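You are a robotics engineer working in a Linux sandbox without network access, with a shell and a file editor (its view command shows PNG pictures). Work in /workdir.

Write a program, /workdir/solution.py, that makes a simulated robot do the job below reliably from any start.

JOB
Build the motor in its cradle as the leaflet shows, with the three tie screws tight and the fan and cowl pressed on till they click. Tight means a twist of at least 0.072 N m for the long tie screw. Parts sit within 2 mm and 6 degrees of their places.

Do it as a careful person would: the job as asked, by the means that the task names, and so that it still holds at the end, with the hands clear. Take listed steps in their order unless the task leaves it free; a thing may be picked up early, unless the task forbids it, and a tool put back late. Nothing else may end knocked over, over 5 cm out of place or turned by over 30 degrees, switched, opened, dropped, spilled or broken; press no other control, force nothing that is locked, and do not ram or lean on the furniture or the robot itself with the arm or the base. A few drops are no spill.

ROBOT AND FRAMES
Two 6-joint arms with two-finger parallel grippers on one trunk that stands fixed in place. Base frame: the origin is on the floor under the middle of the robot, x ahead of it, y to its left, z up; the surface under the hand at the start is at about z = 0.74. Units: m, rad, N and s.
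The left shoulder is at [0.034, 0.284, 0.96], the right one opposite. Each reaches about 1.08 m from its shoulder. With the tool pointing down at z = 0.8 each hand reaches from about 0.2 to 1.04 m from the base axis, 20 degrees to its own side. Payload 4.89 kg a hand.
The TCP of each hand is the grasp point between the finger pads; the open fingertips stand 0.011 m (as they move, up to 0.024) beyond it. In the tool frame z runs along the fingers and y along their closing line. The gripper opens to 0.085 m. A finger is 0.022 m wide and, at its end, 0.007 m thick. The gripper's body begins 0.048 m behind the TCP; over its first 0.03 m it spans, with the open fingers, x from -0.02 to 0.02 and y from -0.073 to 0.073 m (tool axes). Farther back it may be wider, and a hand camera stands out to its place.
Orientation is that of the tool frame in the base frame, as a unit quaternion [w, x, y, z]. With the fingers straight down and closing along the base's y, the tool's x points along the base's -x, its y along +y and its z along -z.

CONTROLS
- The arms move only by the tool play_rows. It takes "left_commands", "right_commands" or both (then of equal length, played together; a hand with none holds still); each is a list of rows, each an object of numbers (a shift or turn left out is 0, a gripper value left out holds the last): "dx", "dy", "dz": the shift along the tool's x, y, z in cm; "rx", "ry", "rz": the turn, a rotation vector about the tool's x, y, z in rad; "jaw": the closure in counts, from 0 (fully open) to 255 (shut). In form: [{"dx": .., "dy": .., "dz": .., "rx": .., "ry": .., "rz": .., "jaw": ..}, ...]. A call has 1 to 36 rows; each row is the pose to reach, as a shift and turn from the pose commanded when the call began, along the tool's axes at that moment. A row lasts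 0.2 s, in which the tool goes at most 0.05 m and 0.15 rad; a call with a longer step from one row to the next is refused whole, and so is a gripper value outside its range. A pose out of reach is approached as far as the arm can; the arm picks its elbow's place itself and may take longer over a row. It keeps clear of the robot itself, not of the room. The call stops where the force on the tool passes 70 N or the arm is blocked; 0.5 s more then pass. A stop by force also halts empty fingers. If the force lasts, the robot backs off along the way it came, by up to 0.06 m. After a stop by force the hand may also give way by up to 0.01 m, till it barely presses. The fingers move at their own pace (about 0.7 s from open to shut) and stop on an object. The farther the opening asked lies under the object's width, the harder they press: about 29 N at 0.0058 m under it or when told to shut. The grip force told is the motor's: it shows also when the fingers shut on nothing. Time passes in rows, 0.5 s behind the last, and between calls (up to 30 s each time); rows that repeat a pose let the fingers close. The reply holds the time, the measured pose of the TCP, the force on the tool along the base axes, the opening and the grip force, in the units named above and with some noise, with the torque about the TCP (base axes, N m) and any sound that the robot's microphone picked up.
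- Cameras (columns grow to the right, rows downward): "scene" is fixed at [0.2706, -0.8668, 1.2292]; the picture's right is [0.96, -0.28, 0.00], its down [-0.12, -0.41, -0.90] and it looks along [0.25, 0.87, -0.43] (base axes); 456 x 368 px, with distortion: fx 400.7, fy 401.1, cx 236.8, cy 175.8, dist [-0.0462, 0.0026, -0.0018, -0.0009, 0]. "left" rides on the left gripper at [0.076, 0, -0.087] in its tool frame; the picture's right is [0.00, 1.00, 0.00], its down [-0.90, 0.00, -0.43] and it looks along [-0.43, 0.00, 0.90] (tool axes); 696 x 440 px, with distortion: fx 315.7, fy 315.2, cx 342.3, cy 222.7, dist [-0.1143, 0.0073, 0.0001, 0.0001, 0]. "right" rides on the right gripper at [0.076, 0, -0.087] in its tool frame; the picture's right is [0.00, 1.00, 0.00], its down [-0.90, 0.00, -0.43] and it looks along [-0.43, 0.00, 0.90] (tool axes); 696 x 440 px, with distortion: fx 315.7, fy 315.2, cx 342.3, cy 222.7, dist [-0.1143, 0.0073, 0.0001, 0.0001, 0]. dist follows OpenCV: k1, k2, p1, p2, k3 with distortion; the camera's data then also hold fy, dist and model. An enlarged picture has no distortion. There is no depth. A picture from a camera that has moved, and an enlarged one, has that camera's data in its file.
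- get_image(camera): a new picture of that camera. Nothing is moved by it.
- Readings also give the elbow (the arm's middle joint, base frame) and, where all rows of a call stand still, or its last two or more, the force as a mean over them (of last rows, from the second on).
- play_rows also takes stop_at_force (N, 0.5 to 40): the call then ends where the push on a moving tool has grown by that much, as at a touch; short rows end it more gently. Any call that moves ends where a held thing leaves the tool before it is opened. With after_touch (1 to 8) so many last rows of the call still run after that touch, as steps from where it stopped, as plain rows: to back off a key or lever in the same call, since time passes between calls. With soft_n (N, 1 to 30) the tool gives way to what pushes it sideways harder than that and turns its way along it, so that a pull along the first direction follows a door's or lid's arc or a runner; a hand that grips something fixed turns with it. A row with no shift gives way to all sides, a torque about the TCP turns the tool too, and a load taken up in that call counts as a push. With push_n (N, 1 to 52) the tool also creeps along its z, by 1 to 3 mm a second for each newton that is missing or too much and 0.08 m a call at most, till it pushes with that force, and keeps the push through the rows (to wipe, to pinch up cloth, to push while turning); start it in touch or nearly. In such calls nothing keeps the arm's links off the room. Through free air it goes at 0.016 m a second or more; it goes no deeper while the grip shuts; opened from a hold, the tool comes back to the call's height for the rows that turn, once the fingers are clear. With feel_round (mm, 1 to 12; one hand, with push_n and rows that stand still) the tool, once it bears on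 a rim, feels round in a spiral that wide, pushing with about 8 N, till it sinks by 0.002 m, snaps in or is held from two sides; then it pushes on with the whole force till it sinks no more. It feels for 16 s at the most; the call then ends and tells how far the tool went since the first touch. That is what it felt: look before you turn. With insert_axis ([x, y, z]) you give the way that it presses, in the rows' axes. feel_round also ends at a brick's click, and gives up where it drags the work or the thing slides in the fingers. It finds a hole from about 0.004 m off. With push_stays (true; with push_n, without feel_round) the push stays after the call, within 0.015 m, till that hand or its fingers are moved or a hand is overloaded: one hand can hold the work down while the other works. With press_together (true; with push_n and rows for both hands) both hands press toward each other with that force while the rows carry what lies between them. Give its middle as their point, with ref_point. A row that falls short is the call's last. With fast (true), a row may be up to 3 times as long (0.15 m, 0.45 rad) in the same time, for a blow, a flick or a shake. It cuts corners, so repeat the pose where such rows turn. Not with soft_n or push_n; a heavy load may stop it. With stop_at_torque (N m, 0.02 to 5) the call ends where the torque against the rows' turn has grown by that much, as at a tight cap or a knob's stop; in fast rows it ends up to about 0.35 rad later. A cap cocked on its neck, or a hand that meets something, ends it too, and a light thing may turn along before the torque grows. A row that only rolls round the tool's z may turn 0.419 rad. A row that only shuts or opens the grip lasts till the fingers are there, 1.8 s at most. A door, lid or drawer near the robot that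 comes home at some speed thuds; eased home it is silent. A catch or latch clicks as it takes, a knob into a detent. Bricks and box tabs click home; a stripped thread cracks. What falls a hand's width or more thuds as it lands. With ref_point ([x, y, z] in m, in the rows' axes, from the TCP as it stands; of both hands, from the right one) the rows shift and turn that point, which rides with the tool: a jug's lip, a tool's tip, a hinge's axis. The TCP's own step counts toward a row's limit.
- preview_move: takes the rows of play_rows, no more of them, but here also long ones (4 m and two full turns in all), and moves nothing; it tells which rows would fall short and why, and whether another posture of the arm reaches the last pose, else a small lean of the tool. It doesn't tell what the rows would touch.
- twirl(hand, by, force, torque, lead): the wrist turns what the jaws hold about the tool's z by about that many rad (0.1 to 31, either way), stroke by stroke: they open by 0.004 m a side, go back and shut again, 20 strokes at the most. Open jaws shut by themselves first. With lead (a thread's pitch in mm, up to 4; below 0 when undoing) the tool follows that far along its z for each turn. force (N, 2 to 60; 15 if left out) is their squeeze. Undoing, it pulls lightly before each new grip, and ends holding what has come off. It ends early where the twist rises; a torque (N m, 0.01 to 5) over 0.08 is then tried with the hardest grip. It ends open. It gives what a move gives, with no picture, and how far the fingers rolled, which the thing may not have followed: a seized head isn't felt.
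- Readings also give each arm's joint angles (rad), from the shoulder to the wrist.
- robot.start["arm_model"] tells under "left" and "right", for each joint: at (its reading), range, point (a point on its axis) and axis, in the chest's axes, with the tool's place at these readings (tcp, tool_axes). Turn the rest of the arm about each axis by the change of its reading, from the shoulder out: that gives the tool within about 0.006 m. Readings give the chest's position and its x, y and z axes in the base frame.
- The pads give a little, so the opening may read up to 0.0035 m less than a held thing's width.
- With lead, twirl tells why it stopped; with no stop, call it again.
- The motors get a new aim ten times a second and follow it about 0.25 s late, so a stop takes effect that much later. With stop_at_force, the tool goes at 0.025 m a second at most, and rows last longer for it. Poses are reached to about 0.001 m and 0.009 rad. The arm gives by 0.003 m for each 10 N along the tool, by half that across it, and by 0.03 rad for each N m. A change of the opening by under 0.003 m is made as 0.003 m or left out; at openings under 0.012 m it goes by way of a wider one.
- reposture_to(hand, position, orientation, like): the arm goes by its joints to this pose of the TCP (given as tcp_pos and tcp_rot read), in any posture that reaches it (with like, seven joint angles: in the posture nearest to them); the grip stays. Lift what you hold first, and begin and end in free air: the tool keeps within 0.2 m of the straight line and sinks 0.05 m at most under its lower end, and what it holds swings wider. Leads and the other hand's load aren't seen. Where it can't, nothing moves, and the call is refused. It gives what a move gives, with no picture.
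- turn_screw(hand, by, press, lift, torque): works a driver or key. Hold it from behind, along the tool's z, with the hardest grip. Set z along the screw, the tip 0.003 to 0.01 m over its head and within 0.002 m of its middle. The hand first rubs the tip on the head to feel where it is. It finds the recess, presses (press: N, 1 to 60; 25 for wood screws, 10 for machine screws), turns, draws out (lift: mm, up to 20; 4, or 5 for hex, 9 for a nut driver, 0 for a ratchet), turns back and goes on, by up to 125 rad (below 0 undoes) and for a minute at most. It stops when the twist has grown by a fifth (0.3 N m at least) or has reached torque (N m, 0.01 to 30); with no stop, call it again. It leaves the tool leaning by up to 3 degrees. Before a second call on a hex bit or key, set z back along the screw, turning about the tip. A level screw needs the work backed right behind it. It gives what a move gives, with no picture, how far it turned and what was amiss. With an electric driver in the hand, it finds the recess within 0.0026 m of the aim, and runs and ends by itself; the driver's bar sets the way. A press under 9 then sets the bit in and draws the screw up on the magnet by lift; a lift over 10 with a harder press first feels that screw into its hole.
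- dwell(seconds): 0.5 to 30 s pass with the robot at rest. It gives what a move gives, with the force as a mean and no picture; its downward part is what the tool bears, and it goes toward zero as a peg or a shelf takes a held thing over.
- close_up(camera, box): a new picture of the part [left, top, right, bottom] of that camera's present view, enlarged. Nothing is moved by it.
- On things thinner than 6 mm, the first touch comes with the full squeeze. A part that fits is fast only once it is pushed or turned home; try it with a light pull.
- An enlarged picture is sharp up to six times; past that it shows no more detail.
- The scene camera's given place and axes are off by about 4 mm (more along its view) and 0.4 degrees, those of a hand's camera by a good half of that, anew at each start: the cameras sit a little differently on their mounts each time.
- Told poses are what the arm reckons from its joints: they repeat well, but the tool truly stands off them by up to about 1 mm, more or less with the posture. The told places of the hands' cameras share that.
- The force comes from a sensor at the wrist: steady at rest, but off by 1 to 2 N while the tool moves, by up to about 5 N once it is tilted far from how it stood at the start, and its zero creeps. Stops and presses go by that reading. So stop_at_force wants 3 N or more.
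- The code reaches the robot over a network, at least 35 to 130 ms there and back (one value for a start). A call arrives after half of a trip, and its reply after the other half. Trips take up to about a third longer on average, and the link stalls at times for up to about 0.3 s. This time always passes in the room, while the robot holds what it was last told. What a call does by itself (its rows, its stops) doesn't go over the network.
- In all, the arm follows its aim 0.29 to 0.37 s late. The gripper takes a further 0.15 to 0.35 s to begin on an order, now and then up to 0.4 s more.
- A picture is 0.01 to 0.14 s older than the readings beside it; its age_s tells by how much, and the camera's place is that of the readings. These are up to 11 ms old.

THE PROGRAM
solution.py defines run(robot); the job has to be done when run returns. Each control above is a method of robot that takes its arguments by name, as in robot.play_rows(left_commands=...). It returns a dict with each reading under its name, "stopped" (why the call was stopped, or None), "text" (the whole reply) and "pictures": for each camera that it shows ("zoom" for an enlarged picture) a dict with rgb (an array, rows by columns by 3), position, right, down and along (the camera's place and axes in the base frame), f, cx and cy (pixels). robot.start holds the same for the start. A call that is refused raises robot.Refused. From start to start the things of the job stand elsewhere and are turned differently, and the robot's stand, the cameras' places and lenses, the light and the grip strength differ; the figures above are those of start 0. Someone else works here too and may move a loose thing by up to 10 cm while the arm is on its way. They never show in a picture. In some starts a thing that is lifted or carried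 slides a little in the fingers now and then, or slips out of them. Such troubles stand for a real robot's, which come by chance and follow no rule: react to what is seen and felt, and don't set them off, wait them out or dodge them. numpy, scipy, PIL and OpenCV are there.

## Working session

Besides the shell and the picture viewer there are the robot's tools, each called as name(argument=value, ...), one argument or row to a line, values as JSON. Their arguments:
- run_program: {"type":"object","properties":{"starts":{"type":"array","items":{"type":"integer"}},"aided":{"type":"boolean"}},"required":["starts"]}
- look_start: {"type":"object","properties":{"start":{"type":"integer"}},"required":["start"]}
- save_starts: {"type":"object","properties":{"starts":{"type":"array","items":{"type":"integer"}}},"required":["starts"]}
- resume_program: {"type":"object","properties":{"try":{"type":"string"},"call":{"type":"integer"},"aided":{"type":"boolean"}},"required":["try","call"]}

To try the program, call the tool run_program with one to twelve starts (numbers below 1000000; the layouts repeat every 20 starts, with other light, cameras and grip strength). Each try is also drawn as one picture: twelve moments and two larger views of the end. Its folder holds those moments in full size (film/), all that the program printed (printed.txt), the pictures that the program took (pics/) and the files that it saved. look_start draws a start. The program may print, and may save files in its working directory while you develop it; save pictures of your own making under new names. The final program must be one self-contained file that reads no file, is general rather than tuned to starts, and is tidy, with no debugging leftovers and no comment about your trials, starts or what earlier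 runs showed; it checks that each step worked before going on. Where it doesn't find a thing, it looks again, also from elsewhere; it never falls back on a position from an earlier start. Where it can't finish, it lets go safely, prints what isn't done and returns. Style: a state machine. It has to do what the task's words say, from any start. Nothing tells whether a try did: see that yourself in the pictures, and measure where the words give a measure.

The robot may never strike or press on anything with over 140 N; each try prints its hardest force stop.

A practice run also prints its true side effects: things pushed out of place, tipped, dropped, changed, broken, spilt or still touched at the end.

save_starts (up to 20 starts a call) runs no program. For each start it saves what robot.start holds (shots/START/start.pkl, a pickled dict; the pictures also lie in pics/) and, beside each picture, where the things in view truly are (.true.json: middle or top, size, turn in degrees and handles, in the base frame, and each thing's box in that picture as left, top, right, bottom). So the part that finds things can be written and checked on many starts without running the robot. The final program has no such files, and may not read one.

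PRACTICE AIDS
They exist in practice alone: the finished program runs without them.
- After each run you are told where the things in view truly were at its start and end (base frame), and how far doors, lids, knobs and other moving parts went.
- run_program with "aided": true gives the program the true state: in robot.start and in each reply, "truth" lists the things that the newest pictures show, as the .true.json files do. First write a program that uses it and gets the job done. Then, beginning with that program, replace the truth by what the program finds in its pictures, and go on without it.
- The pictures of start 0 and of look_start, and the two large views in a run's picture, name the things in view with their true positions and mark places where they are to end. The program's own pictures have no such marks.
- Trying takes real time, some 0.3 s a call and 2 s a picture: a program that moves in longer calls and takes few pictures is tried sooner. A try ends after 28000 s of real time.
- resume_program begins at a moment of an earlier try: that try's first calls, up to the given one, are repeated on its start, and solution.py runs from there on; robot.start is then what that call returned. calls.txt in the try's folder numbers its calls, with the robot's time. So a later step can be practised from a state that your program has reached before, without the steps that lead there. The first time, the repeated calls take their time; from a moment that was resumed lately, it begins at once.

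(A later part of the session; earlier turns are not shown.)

```bash
cd /workdir; cat src/b_shape.py src/b_table.py src/d_arm.py
```

```text
# -------------------------------------------------------------------- shapes

class Shape:
    """The edges and solids of a thing, given in mm about its axis, z up from its foot.

    Its first top rings show from above.  It looks the same after a turn by period degrees (0: by any turn).
    It waits on the table, or in a stand: a shape whose own foot is sunk below the thing's.
    With lobes, its rings swell by these shares twice and four times a turn.
    A fit of it can be trusted from the score sure on.  A reversible one is the same upside down.
    """

    def __init__(self, name, radius=0, height=0, top=0, period=0, stand=None, sunk=0, lobes=(0, 0), sure=0.4,
                 reversible=False):
        self.sure, self.reversible = sure, reversible
        self.name, self.radius, self.height, self.lobes = name, radius * MM, height * MM, lobes
        self.top, self.period, self.stand, self.sunk = top, period * DEG, stand, sunk * MM
        self.middle, self.slender = UP * self.height / 2, height > 3 * radius
        self.rings, self.lines, self.walls, self.tubes, self.boxes = [], [], [], [], []

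    @staticmethod
    def spots(at):
        """The axis itself, or the places (distance, first angle, count) evenly round it."""
        if at is None:
            return [(0.0, 0.0)]
        distance, first, count = at
        angles = first * DEG + np.arange(count) * 2 * np.pi / count
        return list(zip(distance * np.cos(angles), distance * np.sin(angles)))

    def ring(self, *radius_heights, at=None, arc=(0, 360)):
        for radius, z in radius_heights:
            for x, y in self.spots(at):
                phase = np.arctan2(y, x)
                self.rings.append((x * MM, y * MM, radius * MM, z * MM, phase + arc[0] * DEG, phase + arc[1] * DEG))
        return self

    def line(self, *corners, count=1):
        """A chain of straight edges, repeated count times round the axis."""
        for k in range(count):
            chain = np.array(corners, float) * MM @ yawed(2 * np.pi * k / count).T
            self.lines += zip(chain[:-1], chain[1:])
        return self

    def tube(self, inner, outer, foot, top, at=None, wall=True):
        """A solid that hides what is behind it; with wall, its contour is an edge."""
        for x, y in self.spots(at):
            self.tubes.append(np.array([x, y, inner, outer, foot, top]) * MM)
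            if wall:
                self.wall((outer, foot), (outer, top), at=(np.hypot(x, y), np.arctan2(y, x) / DEG, 1))
        return self

    def wall(self, lower, upper, at=None):
        for x, y in self.spots(at):
            self.walls.append(np.array([x, y, *lower, *upper]) * MM)
        return self

    def box(self, low, high, count=1):
        for k in range(count):
            self.boxes.append((np.array(low) * MM, np.array(high) * MM, yawed(2 * np.pi * k / count)))
        return self

    def hull(self, pose):
        """Points that span the thing at a pose."""
        return pose.at([[x, y, z] for x, y in self.spots((self.radius, 0, 12))
                        for z in np.linspace(0, self.height, 2 + int(self.height / 0.03))])

    def resting(self, axes):
        """How high its middle is over a level that it rests on with these axes."""
        up = axes[2]
        return -min(up @ ([x, y, z] - self.middle) - outer * norm(up[:2])
                    for x, y, _, outer, *ends in self.tubes for z in ends)

    def turns(self, pose):
        """The pose with every yaw that needs a try of its own."""
        count = max(1, round(self.period / (3 * DEG)))
        return [Pose(pose.p, pose.R @ yawed(self.period * (k - count // 2) / count)) for k in range(count)]

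    def rim(self, angles):
        swell = 1 + self.lobes[0] * np.cos(2 * angles) + self.lobes[1] * np.cos(4 * angles)
        return np.column_stack([swell * np.cos(angles), swell * np.sin(angles), 0 * angles])

    def edges(self, eye, spacing):
        """Points along all edges as seen from eye, their directions and their edges' numbers."""
        points, tangents = [], []
        for x, y, radius, z, first, last in self.rings:
            count = int((last - first) * max(radius / spacing, 2.6))
            angles = first + (np.arange(count) + 0.5) / count * (last - first)
            rim = self.rim(angles)
            points.append(radius * rim + [x, y, z])
            tangents.append(unit(self.rim(angles + 1e-3) - rim))
        lines = list(self.lines)
        for x, y, r0, z0, r1, z1 in self.walls:
            away = np.hypot(eye[0] - x, eye[1] - y)
            graze = (r0 + (eye[2] - z0) * (r1 - r0) / (z1 - z0)) / max(away, 1e-6)
            for side in (-1, 1) if abs(graze) < 0.8 else ():
                angle = np.arctan2(eye[1] - y, eye[0] - x) + side * np.arccos(graze)
                cos, sin = np.cos(angle), np.sin(angle)
                lines.append((np.array([x + r0 * cos, y + r0 * sin, z0]), np.array([x + r1 * cos, y + r1 * sin, z1])))
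        for start, end in lines:
            seen = norm(np.cross(end - start, unit(start - eye)))
            count = max(1, int(seen / spacing))
            points.append(start + np.outer((np.arange(count) + 0.5) / count, end - start))
            tangents.append(np.tile(unit(end - start), (count, 1)))
        tags = np.repeat(np.arange(len(points)), [len(p) for p in points])
        return np.vstack(points), np.vstack(tangents), tags

    def hides(self, points, eye, skin=0.35 * MM):
        """Which points have one of the solids between themselves and the eye."""
        ray = unit(eye - points) + 1e-9
        flat = np.sum(ray[:, :2] ** 2, 1)
        hidden = np.zeros(len(points), bool)

        def within(offset, radius):
            middle = -np.sum(offset * ray[:, :2], 1) / flat
            half = np.sqrt(np.maximum(middle ** 2 - (np.sum(offset ** 2, 1) - radius ** 2) / flat, 0))
            return middle - half, middle + half

        for x, y, inner, outer, foot, top in self.tubes:
            low, high = (foot + skin - points[:, 2]) / ray[:, 2], (top - skin - points[:, 2]) / ray[:, 2]
            enter, leave = within(points[:, :2] - [x, y], outer - skin)
            enter = np.maximum(np.maximum(enter, np.minimum(low, high)), 0)
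            leave = np.minimum(leave, np.maximum(low, high))
            depth = np.maximum(leave - enter, 0)
            if inner:
                first, last = within(points[:, :2] - [x, y], inner + skin)
                depth -= np.maximum(np.minimum(leave, last) - np.maximum(enter, first), 0)
            hidden |= depth > skin
        for low, high, axes in self.boxes:
            start, way = points @ axes, ray @ axes + 1e-9
            a, b = (low + skin - start) / way, (high - skin - start) / way
            hidden |= np.maximum(a, b).min(1) - np.maximum(np.minimum(a, b).max(1), 0) > skin
        return hidden


BOSSES, PINS = (38, 0, 3), (38, 60, 3)        # where the screws and the cradle's pins stand

PLATE = (Shape("cradle's plate", 80, 6)
         .box((-56, -61, 0), (56, 61, 6)).tube(0, 5, 6, 10, at=(69, 48, 2)).tube(0, 5, 6, 10, at=(69, 132, 2)))
STAND = Shape("rotor stand", 26, 42).box((-17, -17, 0), (17, 17, 42)).box((-15, -29, 0), (15, 29, 4))
RACK = Shape("screw rack", 22, 36).box((-13, -13, 0), (13, 13, 36)).box((-12, -25, 0), (12, 25, 4))
HOLDER = (Shape("screwdriver holder", 19, 74, sure=0.3)
          .ring((4.2, 74)).line((13, -11, 74), (13, 11, 74), count=4)
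          .box((-13, -13, 0), (13, 13, 74)).box((-12, -25, 0), (12, 25, 4)))
CRADLE = (Shape("cradle", 46, 46, top=2, period=120, stand=PLATE)
          .ring((45.7, 33.4), (26.25, 33.6)).tube(26, 46, 6, 34)
          .ring((3.15, 43.3), (1, 45.7), at=PINS).tube(0, 3.15, 34, 43.3, at=PINS))
FLANGE = (Shape("flange", 46, 24, top=4, period=120)
          .ring((45.55, 9.8), (30.35, 14), (14.05, 22), (5.5, 15), (16.1, 21.8), (6.48, 16), (13.05, 21), (29.2, 12.8))
          .ring((46, 4.5), (32.05, 10.3))
          .ring((5.85, 23.8), (4.8, 24), (2.6, 21.7), at=BOSSES).ring((3.65, 9.6), at=PINS)
          .tube(5.5, 46, 4, 10).tube(29.2, 32, 10, 13.8, wall=False).tube(5.5, 16.4, 10, 16, wall=False)
          .tube(13.1, 16.4, 10, 22).tube(3.6, 6.1, 10, 24, at=BOSSES))
BEARING = (Shape("bearing", 13, 8, top=3, reversible=True)
           .ring((12.5, 8), (10.92, 8), (7.18, 8), (5.6, 8), (12.94, 0.4)).tube(5.1, 13, 0, 8))
STATOR = (Shape("stator", 29, 66, top=2, reversible=True)
          .ring((25.85, 65.6), (28.8, 65), (29, 61.2), (29, 0.1), (26.2, 60.5), (29, 4.8), (25.85, 0.4))
          .tube(26, 29, 0, 66).tube(16, 26, 12, 54, wall=False))
ROTOR = (Shape("rotor", 15.5, 130, top=2, stand=STAND, sunk=5, sure=0.3)
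         .ring((13.6, 75.5), (14.5, 74), (14.6, 71.5), (3.2, 130), (4.45, 128.3), (4.5, 123.6), (6.8, 88.5))
         .ring((15.3, 45), (14, 41.5), (3.8, 0.3)).tube(0, 4, 0.3, 30).tube(0, 5, 30, 41.5)
         .tube(0, 15.4, 45, 70).tube(0, 14.3, 41.5, 75.5, wall=False).tube(0, 7, 75.5, 88.5)
         .tube(0, 4.95, 88.5, 97.5).tube(0, 4.5, 97.5, 128.3))
SHIELD = (Shape("end shield", 44, 37, top=4, period=120)
          .ring((5.45, 36.8), (22.76, 30.05), (24.67, 30.05), (17.0, 36.7), (25.7, 29))
          .ring((2.56, 25.4), at=BOSSES).ring((5.88, 26), at=BOSSES, arc=(-47, 47))
          .line((42, 4.3, 26), (21.8, 23.2, 26), count=3).line((42, -4.3, 26), (21.8, -23.2, 26), count=3)
          .tube(5.4, 17.2, 26, 37).tube(22.7, 25.8, 26, 29.6, wall=False).tube(5.4, 32, 20, 26, wall=False)
          .tube(2.6, 6, 0, 26, at=BOSSES).box((20, -13, 20), (33, 13, 26), count=3))
SCREW = (Shape("tie screw", 4.5, 67, top=2, stand=RACK, sunk=3, sure=0.3)
         .ring((3.25, 67), (4.35, 65.9), (4.4, 62.5), (2.2, 0.4)).tube(0, 4.4, 62.5, 66.5).tube(0, 2.4, 0.4, 62.5))
SEAL = (Shape("seal", 10, 9, top=3, reversible=True)
        .ring((10, 8.15), (9.2, 9), (5.46, 9), (4.64, 8.15), (10, 0.8), (4.64, 0.85)).tube(4.7, 10, 0, 9))
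FAN = (Shape("fan", 23, 13, top=3, period=45)
       .ring((22.96, 1.8), (8, 12.85), (4.63, 13)).tube(4.7, 8, 0, 13, wall=False).tube(4.7, 23, 0, 1.8, wall=False)
       .line((8, 0.8, 12), (22.8, 0.8, 12), (22.8, -0.8, 12), (8, -0.8, 12), count=8)
       .box((8, -0.8, 0), (22.8, 0.8, 12), count=8))
COWL = (Shape("cowl", 29, 40, top=4, period=45)
        .ring((23.96, 40), (20.88, 39.9), (19.14, 39.9), (15.87, 39.9), (14.13, 39.9), (10.85, 39.9), (29, 0))
        .line((6, 0.8, 39.9), (24, 0.8, 39.9), count=8).line((6, -0.8, 39.9), (24, -0.8, 39.9), count=8)
        .tube(0, 29, 0, 36).tube(0, 27, 36, 39.9, wall=False))
DRIVER = (Shape("screwdriver", 17, 206, top=1, period=180, stand=HOLDER, sunk=2, lobes=(0.027, -0.045),
                sure=0.35)
          .ring((15.8, 200), (15.8, 190), (12, 128), (12.3, 108))
          .tube(0, 2.9, 8, 100).tube(0, 11.3, 102, 135, wall=False).tube(0, 15, 135, 204, wall=False))


def fingertip_reach(opening):
    """How far the fingertips stand beyond the TCP."""
    return float(np.interp(opening / MM, [0, 10, 18, 28, 38, 52, 65, 85],
                           [23.9, 24.0, 24.1, 23.6, 22.5, 20.2, 17.3, 10.7])) * MM


def fingers(opening):
    """The two fingers in the tool frame, a little larger than they are."""
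    inner, tip = opening / 2 / MM - 0.5, fingertip_reach(opening) / MM + 1
    return (Shape("fingers").box((-12, inner, tip - 39), (12, inner + 9, tip), count=2)
            .box((-12, inner, tip - 39), (12, inner + 16, tip - 6), count=2)
            .box((-21, inner, -60), (21, 74, tip - 38), count=2))

# ----------------------------------------------------------------------- arm

def tool(position, yaw=0.0, pitch=0.0):
    """A tool pose with the fingers down, turned by yaw and leaned forward by pitch."""
    return Pose(position, yawed(yaw) @ turn([0, -pitch, 0]) @ DOWN)


def fingertips(point, opening, yaw, pitch=0.0):
    """The tool pose that has the middle between its fingertips at a point."""
    return tool(point, yaw, pitch) * Pose(-UP * fingertip_reach(opening))


def heading(pose):
    """The yaw of a tool pose."""
    return float(np.arctan2(-pose.R[0, 1], pose.R[1, 1]))


def jaw_count(opening):
    return float(np.interp(opening / MM, [0, 10.4, 18.4, 28.4, 38.4, 52.4, 65.3, 85.2],
                           [255, 225, 200, 170, 140, 100, 60, 0]))


class Arm:
    """One arm with its hand and camera, moved by absolute poses."""

    def __init__(self, robot, side):
        self.robot, self.side, self.sign = robot, side, 1 if side == "left" else -1
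        self.clicks = 0                                            # how many it has heard
        self.take(robot.start)
        self.aim = self.pose
        self.lens = robot.start["pictures"][side]
        self.seat = self.pose.inverse() * View(self.lens).told     # the camera as told, in the tool frame
        self.mount = Pose()                                        # what calibration adds to that
        self.table, self.tint = TABLE, None                        # the table as this arm and camera find it
        self.middles = []                                          # how far aside the camera has seen held parts

    def take(self, reply):
        w, x, y, z = reply[self.side + "_tcp_rot"]
        self.pose = Pose(reply[self.side + "_tcp_pos"], Rotation.from_quat([x, y, z, w]).as_matrix())
        self.opening, self.squeeze = reply[self.side + "_gripper_width"], reply[self.side + "_finger_force"]
        self.stopped = reply["stopped"] or ("out of reach" if "out of reach" in reply["text"] else None)
        self.clicks += bool(re.search("heard:.*(snap|click)", reply["text"]))

    def mirrored(self, place):
        """The upright hand's pose at a place that is given for the left arm."""
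        return tool(np.multiply(place, [1, self.sign, 1]))

    def commands(self, poses, jaw=None):
        rows = []
        for pose in poses:
            step = self.aim.inverse() * pose
            values = np.r_[step.p * 100, turn_vector(step.R)].round(5).tolist()
            rows.append(dict(zip(("dx", "dy", "dz", "rx", "ry", "rz"), values)))
            if jaw is not None:
                rows[-1]["jaw"] = round(jaw)
        return {self.side + "_commands": rows}

    def reaches(self, *poses):
        return "would fall short" not in self.robot.preview_move(**self.commands(poses))["text"]

    def play(self, poses, jaw=None, **options):
        """Goes through poses, one a row.  Returns whether the call ran to its end."""
        for first in range(0, len(poses), 36):
            start, batch = self.aim, poses[first:first + 36]
            self.take(self.robot.play_rows(**self.commands(batch, jaw), **options))
            self.aim = batch[-1]
            if self.stopped:
                way = unit(self.aim.p - start.p)
                on_line = Pose(start.p + way * (way @ (self.pose.p - start.p)), self.aim.R)
                self.aim = on_line if "row's line" in self.stopped else self.pose
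                return False
        return True

    def line(self, start, end, step):
        """Poses from start to end; the yaw changes without passing the half turn."""
        first, last = heading(start), heading(end)
        lean = yawed(-first) @ start.R
        leaning = turn_vector(yawed(-last) @ end.R @ lean.T)
        count = int(np.ceil(max(norm(end.p - start.p) / step, (abs(last - first) + norm(leaning)) / 0.14, 1)))
        return [Pose(start.p + (end.p - start.p) * t, yawed(first + (last - first) * t) @ turn(leaning * t) @ lean)
                for t in np.arange(1, count + 1) / count]

    def move(self, *goals, step=0.035, jaw=None, **options):
        """Goes through free air along straight lines."""
        poses = []
        for goal in goals:
            poses += self.line(poses[-1] if poses else self.aim, goal, step)
        arrived = self.play(poses + poses[-1:], jaw, **options)
        off = self.aim.inverse() * self.pose
        if arrived and norm(off.p) < 2 * MM and norm(turn_vector(off.R)) < 0.02:
            self.aim = self.aim * Pose(off.p * 0.2, turn(turn_vector(off.R) * 0.2))
        return arrived and norm(off.p) < 5 * MM

    def settle(self, goal, point=(0, 0, 0), within=0.75 * MM):
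        """Nudges the aim till a point of the tool stands over where the goal pose has it."""
        for _ in range(3):
            miss = (goal.at(point) - self.pose.at(point)) * [1, 1, 0]
            if norm(miss) > within:
                self.play([self.aim.moved(0.7 * miss)] * 2)

    def grip(self, opening):
        self.play([self.aim], jaw_count(opening))

    def rest(self, seconds=0.5):
        self.take(self.robot.dwell(seconds=seconds))

    def turn_screw(self, **options):
        """Works the driver for one call.  Returns how far it turned."""
        reply = self.robot.turn_screw(hand=self.side, **options)
        self.take(reply)
        self.aim = self.pose
        return abs(reply["turned"])

    def overview(self):
        view = self.picture([0, 0, *self.lens["rgb"].shape[1::-1]])
        view.tint = view.table_colour()
        return view

    def picture(self, box):
        reply = self.robot.close_up(camera=self.side, box=[int(value) for value in box])
        view = View(reply["pictures"]["zoom"], self.mount, self.tint)
        if self.tint is None:
            view.tint = self.tint = view.table_colour()
        view.blockers = [(fingers(self.opening), self.pose)]
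        return view

    def look(self, points, margin=6 * MM):
        """An enlarged picture of the place where the points are."""
        local = (self.pose * self.seat * self.mount).local(np.atleast_2d(points))
        depth = np.maximum(local[:, 2:], 0.03)
        flat = local[:, :2] / depth
        squared = np.minimum(np.sum(flat ** 2, 1, keepdims=True), 2)
        k1, k2 = self.lens["dist"][:2]
        uv = flat * (1 + k1 * squared + k2 * squared ** 2) * self.lens["f"] + [self.lens["cx"], self.lens["cy"]]
        pad = margin / depth * self.lens["f"]
        low, high = (uv - pad).min(0), (uv + pad).max(0)
        size = np.array(self.lens["rgb"].shape[1::-1])
        half = size / 2 * np.clip(max(*(high - low) / size, self.lens["f"] / depth.mean() / FINEST), 1 / 6, 1)
        middle = np.clip((low + high) / 2, half, size - half)
        return self.picture([*(middle - half), *(middle + half)])

    def viewpoint(self, target, distance, yaw, slant, pitch=0.0):
        """The tool pose whose camera sees the target from that far, along a ray slanted forward."""
        pose = tool(target, yaw, pitch)
        ray = yawed(yaw) @ [np.sin(slant), 0, -np.cos(slant)]
        return pose.moved(-ray * distance - pose.R @ self.seat.p)
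```

```bash
cd /workdir; cat src/c_vision.py
```

```text
# -------------------------------------------------------------------- vision

def brightness_slopes(image):
    return [cv2.Sobel(image, cv2.CV_32F, *way, scale=1 / 8) for way in ((1, 0), (0, 1))]


def hidden(points, eye, solids):
    """Which points are behind one of the solids."""
    behind = np.zeros(len(points), bool)
    for shape, pose in solids:
        behind |= shape.hides(pose.local(points), pose.local(eye))
    return behind


class View:
    """An undistorted picture with its camera's pose and its brightness slopes."""

    def __init__(self, picture, mount=None, tint=None):
        rgb = np.ascontiguousarray(picture["rgb"])
        self.f, self.cx, self.cy = picture["f"], picture["cx"], picture["cy"]
        axes = np.column_stack([picture["right"], picture["down"], picture["along"]])
        self.told = Pose(picture["position"], Rotation.from_matrix(axes).as_matrix())
        self.camera = self.told * mount if mount else self.told
        self.image = cv2.GaussianBlur(rgb.astype(np.float32), (0, 0), 1.1)
        self.size = np.array(rgb.shape[1::-1])
        self.dx, self.dy = brightness_slopes(self.image)
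        self.grain = max(0.35, float(np.percentile(np.linalg.norm(self.dx, axis=2), 30)) * 1.3)
        self.tint, self.maps, self.blockers = tint, None, []

    def edge_maps(self):
        if self.maps is None:
            self.maps = direction_maps(self.dx / self.grain, self.dy / self.grain)
        return self.maps

    def pixels(self):
        return np.stack(np.meshgrid(*(np.arange(float(size)) for size in self.size)), -1)

    def table_colour(self):
        grid = np.stack(np.meshgrid(*np.linspace(*WORK_AREA, 60).T, [TABLE]), -1).reshape(-1, 3)
        uv = self.project(grid)
        return np.median(self.read(self.image, uv[self.inside(uv)]), axis=0)

    def strangeness(self, uv):
        """How far the colours of pixels are from the table's, in light or shade; from 1 on it counts."""
        shade = np.log((self.read(self.image, uv) + 8) / (self.tint + 8))
        return np.maximum(np.std(shade, axis=-1) / 0.065, -shade.mean(-1) / 0.9)

    def bare(self, uv):
        return self.strangeness(uv) < 1.4

    def shows(self, uv, solids):
        """Which pixels one of the solids covers."""
        return hidden(self.camera.p + self.rays(uv).reshape(-1, 3), self.camera.p, solids).reshape(uv.shape[:-1])

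    def covered(self, solids, margin):
        """A mask of the solids, with a margin of that many pixels."""
        mask = np.uint8(self.shows(self.pixels()[::2, ::2], solids))
        return cv2.resize(cv2.dilate(mask, np.ones((margin + 1,) * 2, np.uint8)), tuple(self.size)) > 0

    def marked(self, solids, margin):
        """A picture that is 1 on unknown things, -1 on the bare table and 0 on the known solids."""
        strange = np.clip(2 * self.strangeness(self.pixels()) - 2, -1, 1)
        return np.float32(strange * ~self.covered(solids + self.blockers, margin))

    def project(self, points):
        local = self.camera.local(points)
        depth = np.maximum(local[..., 2:], 1e-3)
        return local[..., :2] / depth * self.f + [self.cx, self.cy]

    def rays(self, uv):
        flat = (np.asarray(uv, float) - [self.cx, self.cy]) / self.f
        return np.concatenate([flat, np.ones_like(flat[..., :1])], -1) @ self.camera.R.T

    def on_level(self, uv, level):
        rays = self.rays(uv)
        return self.camera.p + rays * (level - self.camera.p[2]) / np.minimum(rays[..., 2:], -0.05)

    def inside(self, uv, margin=3):
        return np.all((uv >= margin) & (uv < self.size - margin), axis=-1)

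    def scale(self, point):
        """Pixels to the metre at a point."""
        return self.f / max(self.camera.local(point)[2], 0.02)

    @staticmethod
    def read(image, uv):
        uv = np.asarray(uv, np.float32)
        flat = uv.reshape(-1, 2)
        padded = np.pad(flat, ((0, -len(flat) % 1024), (0, 0))).reshape(-1, 1024, 2)
        values = cv2.remap(image, padded, None, cv2.INTER_LINEAR, borderMode=cv2.BORDER_REPLICATE)
        return values.reshape(-1, *image.shape[2:])[:len(flat)].reshape(*uv.shape[:-1], *image.shape[2:])

    def slopes(self, uv, normal):
        """The slopes of the colours across and along an edge, in units of the grain."""
        dx, dy = self.read(self.dx, uv), self.read(self.dy, uv)
        nx, ny = normal[..., :1], normal[..., 1:]
        return (dx * nx + dy * ny) / self.grain, (dy * nx - dx * ny) / self.grain


class Outline:
    """The edge points of a shape that a view shows, with their normals in the picture."""

    def __init__(self, view, shape, pose, blockers=(), spacing=5):
        eye = view.camera.p
        points, tangents, self.tags = shape.edges(pose.local(eye), spacing / view.scale(pose.at(shape.middle)))
        world = pose.at(points)
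        uv = view.project(world)
        along = view.project(world + tangents @ pose.R.T * 1e-4) - uv
        keep = view.inside(uv) & ~shape.hides(points, pose.local(eye))
        keep &= ~hidden(world, eye, [*blockers, *view.blockers])
        along = unit(along[keep])
        self.points, self.uv, self.tags = points[keep], uv[keep], self.tags[keep]
        self.normal = np.column_stack([-along[:, 1], along[:, 0]])


def edge_worth(across, along):
    """Between 0 and 1: how much the slopes look like an edge of the wanted direction."""
    across, along = np.sum(across ** 2, axis=-1), np.sum(along ** 2, axis=-1)
    return np.maximum(across - 3 * along, 0) / (across + along + 12)


def nearest_edges(view, uv, normal, reach):
    """For each point the offset of the best edge within reach along its normal, and its weight."""
    steps = np.arange(-np.ceil(reach) - 1, np.ceil(reach) + 1.5, 0.5 if reach < 5 else 1.0)
    tangent = np.column_stack([normal[:, 1], -normal[:, 0]])
    line = uv[:, None] + steps[:, None] * normal[:, None]
    band = line[None] + np.array([-1.5, 0, 1.5])[:, None, None, None] * tangent[None, :, None]
    across, along = (slope.mean(0) for slope in view.slopes(band, normal[None, :, None]))
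    strength, worth = np.linalg.norm(across, axis=-1), edge_worth(across, along)
    before, here, after = strength[:, :-2], strength[:, 1:-1], strength[:, 2:]
    merit = (here > before) * (here >= after) * worth[:, 1:-1] * here ** 0.3
    merit *= np.exp(-(steps[1:-1] / reach) ** 2 * 1.5)
    rows, best = np.arange(len(uv)), merit.argmax(1)
    before, here, after = before[rows, best], here[rows, best], after[rows, best]
    between = 0.5 * (after - before) / np.maximum(2 * here - before - after, 1e-6)
    offset = steps[1:-1][best] + np.clip(between, -0.5, 0.5) * (steps[1] - steps[0])
    return offset, worth[rows, best + 1] * (merit[rows, best] > 0)


def edge_equations(view, outline, pose, reach):
    """Weighted equations of the edge offsets, in shifts and turns of the thing."""
    world = pose.at(outline.points)
    offset, weight = nearest_edges(view, view.project(world), outline.normal, reach)
    local = view.camera.local(world)
    gain = np.column_stack([outline.normal, -np.sum(outline.normal * local[:, :2], 1) / local[:, 2]])
    outward = gain @ view.camera.R.T
    weight = weight / (1 + (offset / max(0.4 * reach, 0.8)) ** 2) ** 2
    return np.hstack([outward, np.cross(world - pose.p, outward)]), offset * local[:, 2] / view.f, weight


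def direction_maps(dx, dy, count=12):
    """For each of count directions, a picture of how well thin edges of that normal show."""
    xx, xy, yy = np.sum(dx * dx, 2), np.sum(dx * dy, 2), np.sum(dy * dy, 2)
    whole, maps = xx + yy, []
    for angle in np.arange(count) * np.pi / count:
        cos, sin = np.float32(np.cos(angle)), np.float32(np.sin(angle))
        across = cos * cos * xx + 2 * cos * sin * xy + sin * sin * yy
        around = cv2.blur(across, (7, 7))
        maps.append(np.maximum(4 * across - 3 * whole, 0) / (0.7 * whole + 0.6 * around + 12))
    return np.array(maps)


def slide_scores(maps, uv, normal, reach):
    """The mean edge worth of an outline for each shift within reach (columns, rows)."""
    reach = np.asarray(reach, int)
    bins = np.round(np.arctan2(normal[:, 1], normal[:, 0]) / np.pi * len(maps)).astype(int) % len(maps)
    scores = np.zeros(2 * reach[::-1] + 1, np.float32)
    size = np.array(maps.shape[:0:-1])
    for point, k in zip(np.round(uv).astype(int), bins):
        low, high = np.maximum(point - reach, 0), np.minimum(point + reach + 1, size)
        if np.all(high > low):
            a, b = low - point + reach, high - point + reach
            scores[a[1]:b[1], a[0]:b[0]] += maps[k, low[1]:high[1], low[0]:high[0]]
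    return scores / max(len(uv), 1)


def peaks(scores, count, apart):
    """The best local maxima as (score, column, row)."""
    rows, columns = np.nonzero(scores >= cv2.dilate(scores, np.ones((2 * apart + 1,) * 2, np.uint8)))
    order = np.argsort(-scores[rows, columns])[:count]
    return [(float(scores[rows[k], columns[k]]), columns[k], rows[k]) for k in order]


class Fit:
    """A pose measured in a view: how well its edges show, and how firmly they fix the pose."""

    def __init__(self, pose, score=0.0, firmness=None):
        self.pose, self.score = pose, score
        self.firmness = np.zeros((6, 6)) if firmness is None else firmness


def slack(shift, angles, axes=np.eye(3), lever=(0, 0, 0)):
    """How far a pose may be off: mm along the axes, degrees about them round a pivot lever behind its foot."""
    effect = np.block([[axes, np.cross(axes.T, lever).T], [np.zeros((3, 3)), axes]])
    return effect @ np.diag(np.r_[np.multiply(shift, MM), np.multiply(angles, DEG)] ** 2) @ effect.T


def refine(views, shape, guess, spread, blockers=(), reaches=(6, 4, 3, 2, 1.5)):
    """Pulls a shape onto the edges near it in some views, as far as the slack in spread lets it."""
    pose, prior = guess, np.linalg.inv(spread)
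    for reach in reaches:
        outlines = [Outline(view, shape, pose, blockers) for view in views]
        if min(len(outline.uv) for outline in outlines) < 12:
            return Fit(pose)
        equations = [edge_equations(view, outline, pose, reach) for view, outline in zip(views, outlines)]
        effect, offset, weight = map(np.concatenate, zip(*equations))
        weight = weight * min(1.0, 60 / len(weight)) / (0.15 * MM) ** 2
        firmness = effect.T @ (effect * weight[:, None])
        away = np.r_[pose.p - guess.p, turn_vector(pose.R @ guess.R.T)]
        step = np.linalg.solve(firmness + prior, effect.T @ (offset * weight) - prior @ away)
        pose = Pose(pose.p + step[:3], turn(step[3:]) @ pose.R)
    edges = [nearest_edges(view, view.project(pose.at(outline.points)), outline.normal, 2)
             for view, outline in zip(views, outlines)]
    return Fit(pose, min(np.mean(worth * np.exp(-(offset / 1.3) ** 2)) for offset, worth in edges), firmness)


def match(view, shape, guess, spread, blockers=(), reach=4 * MM, variants=None, tries=3):
    """The best fit of a shape within reach of a guess, or of any variant of the guess."""
    found = []
    for start in variants or [guess]:
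        outline = Outline(view, shape, start, blockers, spacing=7)
        if len(outline.uv) < 10:
            continue
        middle = start.at(outline.points.mean(0))
        pixels = int(min(reach * view.scale(middle), 150)) + 1
        scores = slide_scores(view.edge_maps(), outline.uv, outline.normal, (pixels, pixels))
        slope = (view.project(middle + np.eye(3) * 1e-4) - view.project(middle)).T / 1e-4
        loose = spread[:3, :3] @ slope.T
        for score, column, row in peaks(cv2.GaussianBlur(scores, (0, 0), 1.0), tries, 3):
            shift = loose @ np.linalg.solve(slope @ loose, [column - pixels, row - pixels])
            found.append((score, start.moved(shift)))
    found.sort(key=lambda item: -item[0])
    fits = [refine([view], shape, pose, spread, blockers) for _, pose in found[:tries]]
    return max(fits, key=lambda fit: fit.score, default=Fit(guess))


def solve_mount(views, fits, start):
    """How the camera truly sits on its hand, and where the thing is that all views show."""
    spread = np.array([2.5 * MM, 2.5 * MM, 5 * MM] + [0.005] * 3 + [0.01, 0.01, 1 * MM] + [0.002, 0.002, 0.2])
    wobble = np.diag(np.square([0.25 * MM] * 3 + [0.002] * 3))
    matrix, pull = np.diag(1 / spread ** 2), np.zeros(12)
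    for view, fit in zip(views, fits):
        pose = view.told * view.camera.inverse() * fit.pose
        axes, lever = view.told.R, np.cross(np.eye(3), pose.p - view.told.p).T
        effect = np.hstack([-np.block([[axes, lever @ axes], [np.zeros((3, 3)), axes]]), np.eye(6)])
        weight = np.linalg.inv(np.linalg.inv(fit.firmness + np.eye(6)) + wobble)
        matrix += effect.T @ weight @ effect
        pull += effect.T @ weight @ np.r_[pose.p - start.p, turn_vector(pose.R @ start.R.T)]
    found = np.linalg.solve(matrix, pull)
    return Pose(found[:3], turn(found[3:6])), Pose(start.p + found[6:9], yawed(start.yaw + found[11]))


def calibrated(views, shape, start):
    """The camera's mount and the pose of a thing on the table; and how many of the views agree with them."""
    mount, pose = Pose(), start
    for depths, reach in ((range(-12, 13, 3), 12 * MM), ((-2, 0, 2), 3 * MM)):
        fits = []
        for view in views:
            view.camera = view.told * mount
            variants = [pose.moved(unit(pose.p - view.camera.p) * depth * MM) for depth in depths]
            fits.append(match(view, shape, pose, slack((3, 3, 3), (0.3, 0.3, 3)), (), reach, variants, tries=5))
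        sure = [k for k, fit in enumerate(fits) if fit.score > 0.5]
        mount, pose = solve_mount([views[k] for k in sure], [fits[k] for k in sure], Pose(start.p, pose.R))
    return mount, pose, len(sure)


def standing(shape, pose):
    """The stand of a thing that waits at a pose, as a list of solids."""
    return [(shape.stand, Pose(pose.p - UP * shape.sunk))] if shape.stand else []


def apartness(view, shape, pose):
    """Two shares: how well the thing covers the table, and how much bare table is round it."""
    solids = [(shape, pose)] + standing(shape, pose)
    corners = view.project(np.vstack([solid.hull(place) for solid, place in solids]))
    pitch = (shape.stand or shape).radius / 14 * view.scale(pose.p)
    uv = np.stack(np.meshgrid(*(np.arange(a - 7 * pitch, b + 7 * pitch, pitch)
                                for a, b in zip(corners.min(0), corners.max(0)))), -1)
    away = cv2.distanceTransform(np.uint8(~view.shows(uv, solids)), cv2.DIST_L2, 3)
    seen, bare = view.inside(uv) & ~view.shows(uv, view.blockers), view.bare(uv)
    body, halo = away == 0, (away > 2.5) & (away < 4.5)
    return np.sum(body & seen & ~bare) / max(body.sum(), 1), np.mean(bare[halo & seen].tolist() or [0])


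def sightings(view, shape, table, count=4):
    """Fits of a waiting thing at the places of a view where its top rings show best."""
    level = table + shape.sunk
    corners = view.on_level([[0, 0], [view.size[0], 0], view.size, [0, view.size[1]]], level + shape.rings[0][3])
    low, high = np.maximum(corners[:, :2].min(0), WORK_AREA[0]), np.minimum(corners[:, :2].max(0), WORK_AREA[1])
    if np.any(high - low < 20 * MM):
        return []
    pitch = max(np.sqrt(np.prod(high - low)) / 500, min(shape.radius / 10, 1.25 * MM))
    grid = np.stack(np.meshgrid(*(np.arange(a, b, pitch) for a, b in zip(low, high))), -1)
    scores, planes = 0, {}
    for _, _, radius, z, _, _ in shape.rings[:shape.top]:
        key = round(z / (2 * MM))
        if key not in planes:
            flat = view.read(view.image, view.project(np.dstack([grid, np.full(grid.shape[:2], level + z)])))
            planes[key] = direction_maps(*brightness_slopes(flat / view.grain))
        angles = np.arange(24) * np.pi / 12
        normal, half = np.column_stack([np.cos(angles), np.sin(angles)]), np.array(grid.shape[1::-1]) // 2
        scores = scores + slide_scores(planes[key], half + normal * radius / pitch, normal, half)
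    fits = []
    for _, column, row in peaks(cv2.GaussianBlur(scores, (0, 0), 0.7), count, 6):
        guess = Pose([*(low + pitch * np.array([column, row])), level])
        fits.append(match(view, shape, guess, slack((2, 2, 0.5), (0.1, 0.1, 3)), standing(shape, guess),
                          reach=3 * MM, variants=shape.turns(guess), tries=2))
    return fits


def changes(before, after, table):
    """How much each pixel of a view differs from an earlier view from the same place; from 1 on it counts."""
    uv, near = after.pixels(), np.ones((3, 3), np.uint8)
    new = np.log(after.image + 30)
    old = np.log(before.read(before.image, before.project(after.on_level(uv, table + 30 * MM))) + 30)
    old += np.median(new - old, axis=(0, 1))
    light = np.maximum(new - cv2.dilate(old, near), cv2.erode(old, near) - new).max(-1)
    change = np.maximum(np.std(new - old, axis=-1) / 0.03, light / 0.12)
    return change * (after.strangeness(uv) > 0.6) * ~after.covered(after.blockers, 8)


def patches(change, count=4):
    """The weightiest connected parts of a change, each as a mask."""
    total, labels = cv2.connectedComponents(cv2.dilate(np.uint8(change > 1), np.ones((5, 5), np.uint8)))
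    weights = np.bincount(labels.ravel(), np.clip(change - 1, 0, 1.5).ravel())
    return [(labels == k) & (change > 1) for k in np.argsort(-weights)[:count] if weights[k] > 20]


def overlap(view, shape, pose, patch, blockers):
    """The share that a patch and the part of a thing that shows have in common."""
    uv = view.pixels()[::5, ::5]
    body, patch = view.shows(uv, [(shape, pose)]), patch[::5, ::5]
    points = view.camera.p + view.rays(uv[body]) * view.camera.local(pose.at(shape.middle))[2]
    body[body] = patch[body] | ~hidden(points, view.camera.p, blockers)
    return np.sum(body & patch) / max(np.sum(body | patch), 1)


def hunt(view, shape, patch, levels, blockers, count=6):
    """The likeliest poses of a thing that rests in any way on one of the levels, where the view shows a patch."""
    middle = np.argwhere(patch).mean(0)[::-1]
    shrink = min(80 / max(shape.height, 2 * shape.radius) / view.scale(view.on_level(middle, levels[0])), 1)
    small, weight = (cv2.resize(image, None, fx=shrink, fy=shrink, interpolation=cv2.INTER_AREA)
                     for image in (view.image, np.float32(patch)))
    maps = direction_maps(*brightness_slopes(cv2.GaussianBlur(small, (0, 0), 0.8) / view.grain))
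    maps = np.array([cv2.GaussianBlur(one, (0, 0), 0.8) for one in maps])
    maps *= 0.3 + 0.7 * cv2.dilate(weight, np.ones((5, 5), np.uint8))
    found, total, reach = [], 1500, np.array([36, 36])
    for level, k in product(levels, range(total // (1 + shape.reversible))):
        axes = yawed(2.4 * k) @ turn([0, np.arccos(1 - (2 * k + 1) / total), 0])
        height = level + shape.resting(axes)
        outline = Outline(view, shape, Pose(view.on_level(middle, height) - axes @ shape.middle, axes), (), 4 / shrink)
        scores = slide_scores(maps, (outline.uv + 0.5) * shrink - 0.5, outline.normal, reach)
        shift = (cv2.minMaxLoc(scores)[3] - reach) / shrink
        found.append(Fit(Pose(view.on_level(middle + shift, height) - axes @ shape.middle, axes),
                         scores.max() * np.sqrt(len(outline.uv))))
    found = sorted(found, key=lambda fit: -fit.score)[:200]
    found.sort(key=lambda fit: -fit.score * overlap(view, shape, fit.pose, patch, blockers))
    fits = []
    while found and len(fits) < count:
        guess = found[0].pose
        found = [fit for fit in found
                 if fit.pose.R[:, 2] @ guess.R[:, 2] < np.cos(12 * DEG) or norm(fit.pose.p - guess.p) > 20 * MM]
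        spread = slack((3, 3, 3), (5, 5, 5), lever=-guess.R @ shape.middle)
        fit = match(view, shape, guess, spread, blockers, 3 * MM, shape.turns(guess), tries=2)
        fits.append(refine([view], shape, fit.pose, spread, blockers))
        fits[-1].score *= np.sqrt(overlap(view, shape, fits[-1].pose, patch, blockers))
    return [fit.pose for fit in sorted(fits, key=lambda fit: -fit.score)[:4]]


def lying(marks, shape, levels, floor):
    """The pose of a slender thing, at about one of the levels, whose silhouette is most like what some views mark.

    marks: views, each with a picture that is 1 on the thing, -1 beside it and 0 where that can't be told.
    floor: tells for points how high the things under them are.
    The pose is bred from many guesses, each a middle and an axis.
    """
    heights = np.r_[-0.04, np.linspace(0.01, 0.98, 48), 1.04] * shape.height
    radii = np.array([max([tube[3] for tube in shape.tubes if tube[4] < z < tube[5]] + [2 * MM]) for z in heights])
    along, across = heights - shape.height / 2, np.outer(radii, [-1.15, -0.8, -0.4, 0, 0.4, 0.8, 1.15])
    balance, weights = np.average(along, weights=radii ** 2), np.outer(radii / radii.sum(), [-1, 1, 1, 1, 1, 1, -1]) / 7
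    across[:, [0, -1]] += [-1.2 * MM, 1.2 * MM]                  # the outermost samples are to fall beside it,
    weights[[0, -1]] = -0.005                                    # and the first and last ones beyond its ends

    def worth(middles, axes):
        spines = middles[:, None] + along[:, None] * axes[:, None]
        sunk = floor(spines[:, 2::5]) + radii[2::5] - spines[:, 2::5, 2]
        total = -np.abs(sunk.max(1)) / 0.15
        for view, mark in marks:
            sides = np.cross(axes, unit(middles - view.camera.p))
            points = spines[:, :, None] + across[..., None] * unit(sides)[:, None, None]
            alike = np.sum(view.read(np.pad(mark[1:-1, 1:-1], 1), view.project(points)) * weights, axis=(1, 2))
            total += alike * np.linalg.norm(sides, axis=1) / len(marks)
        return total

    chance, count = np.random.default_rng(0), 6000
    axes = unit(chance.normal(size=(count, 3)) * [1, 1, 0.2])
    spots = np.vstack([view.on_level(chance.choice(np.argwhere(mark >= mark.max()), 200)[:, ::-1], level)
                       for view, mark in marks for level in levels])
    middles = np.resize(spots, (count, 3)) + UP * chance.uniform(0, 1.3 * shape.radius, (count, 1))
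    middles += axes * chance.uniform(-0.4, 0.4, (count, 1)) * shape.height
    for spread in np.geomspace(0.1, 0.003, 24):
        best = np.tile(np.argsort((middles + axes * balance)[:, 2] / 0.4 - worth(middles, axes))[:40], 25)
        steps = chance.normal(size=(3, len(best), 3)) * spread * (np.arange(len(best)) >= 40)[:, None]
        middles = middles[best] + (steps[0] * 0.3 + axes[best] * steps[1, :, :1]) * shape.height
        axes = unit(axes[best] + steps[2]) * np.where(np.arange(len(best)) < 850, 1, -1)[:, None]
    pose = Pose(middles[0], yawed(np.arctan2(axes[0, 1], axes[0, 0])) @ turn([0, np.arccos(axes[0, 2]), 0]))
    return Fit(pose * Pose(-shape.middle), worth(middles[:1], axes[:1])[0])


def confirmed(first, second, shape, pose, blockers):
    """The best fit in two views of a thing that the first of them shows as if at a pose."""
    ray = unit(pose.at(shape.middle) - first.camera.p)
    hinge = unit(np.cross(ray, pose.R[:, 2]))
    variants = [swung(pose, shape.middle, turn(hinge * angle * DEG) @ pose.R[:, 2]).moved(ray * depth * MM)
                for angle in range(-18, 19, 3) for depth in range(-16, 17, 8)]
    spread = slack((1, 1, 5), (3, 3, 3), swing(UP, -ray), -pose.R @ shape.middle)
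    fit = match(second, shape, pose, spread, blockers, 3 * MM, variants, tries=4)
    return refine([first, second], shape, fit.pose, spread, blockers, (10, 8, 6, 4, 3, 2))


def corners(mask):
    """The pixels at the corners of the box round a mask."""
    return np.array([[x, y] for x in (columns.min(), columns.max()) for y in (rows.min(), rows.max())])
```

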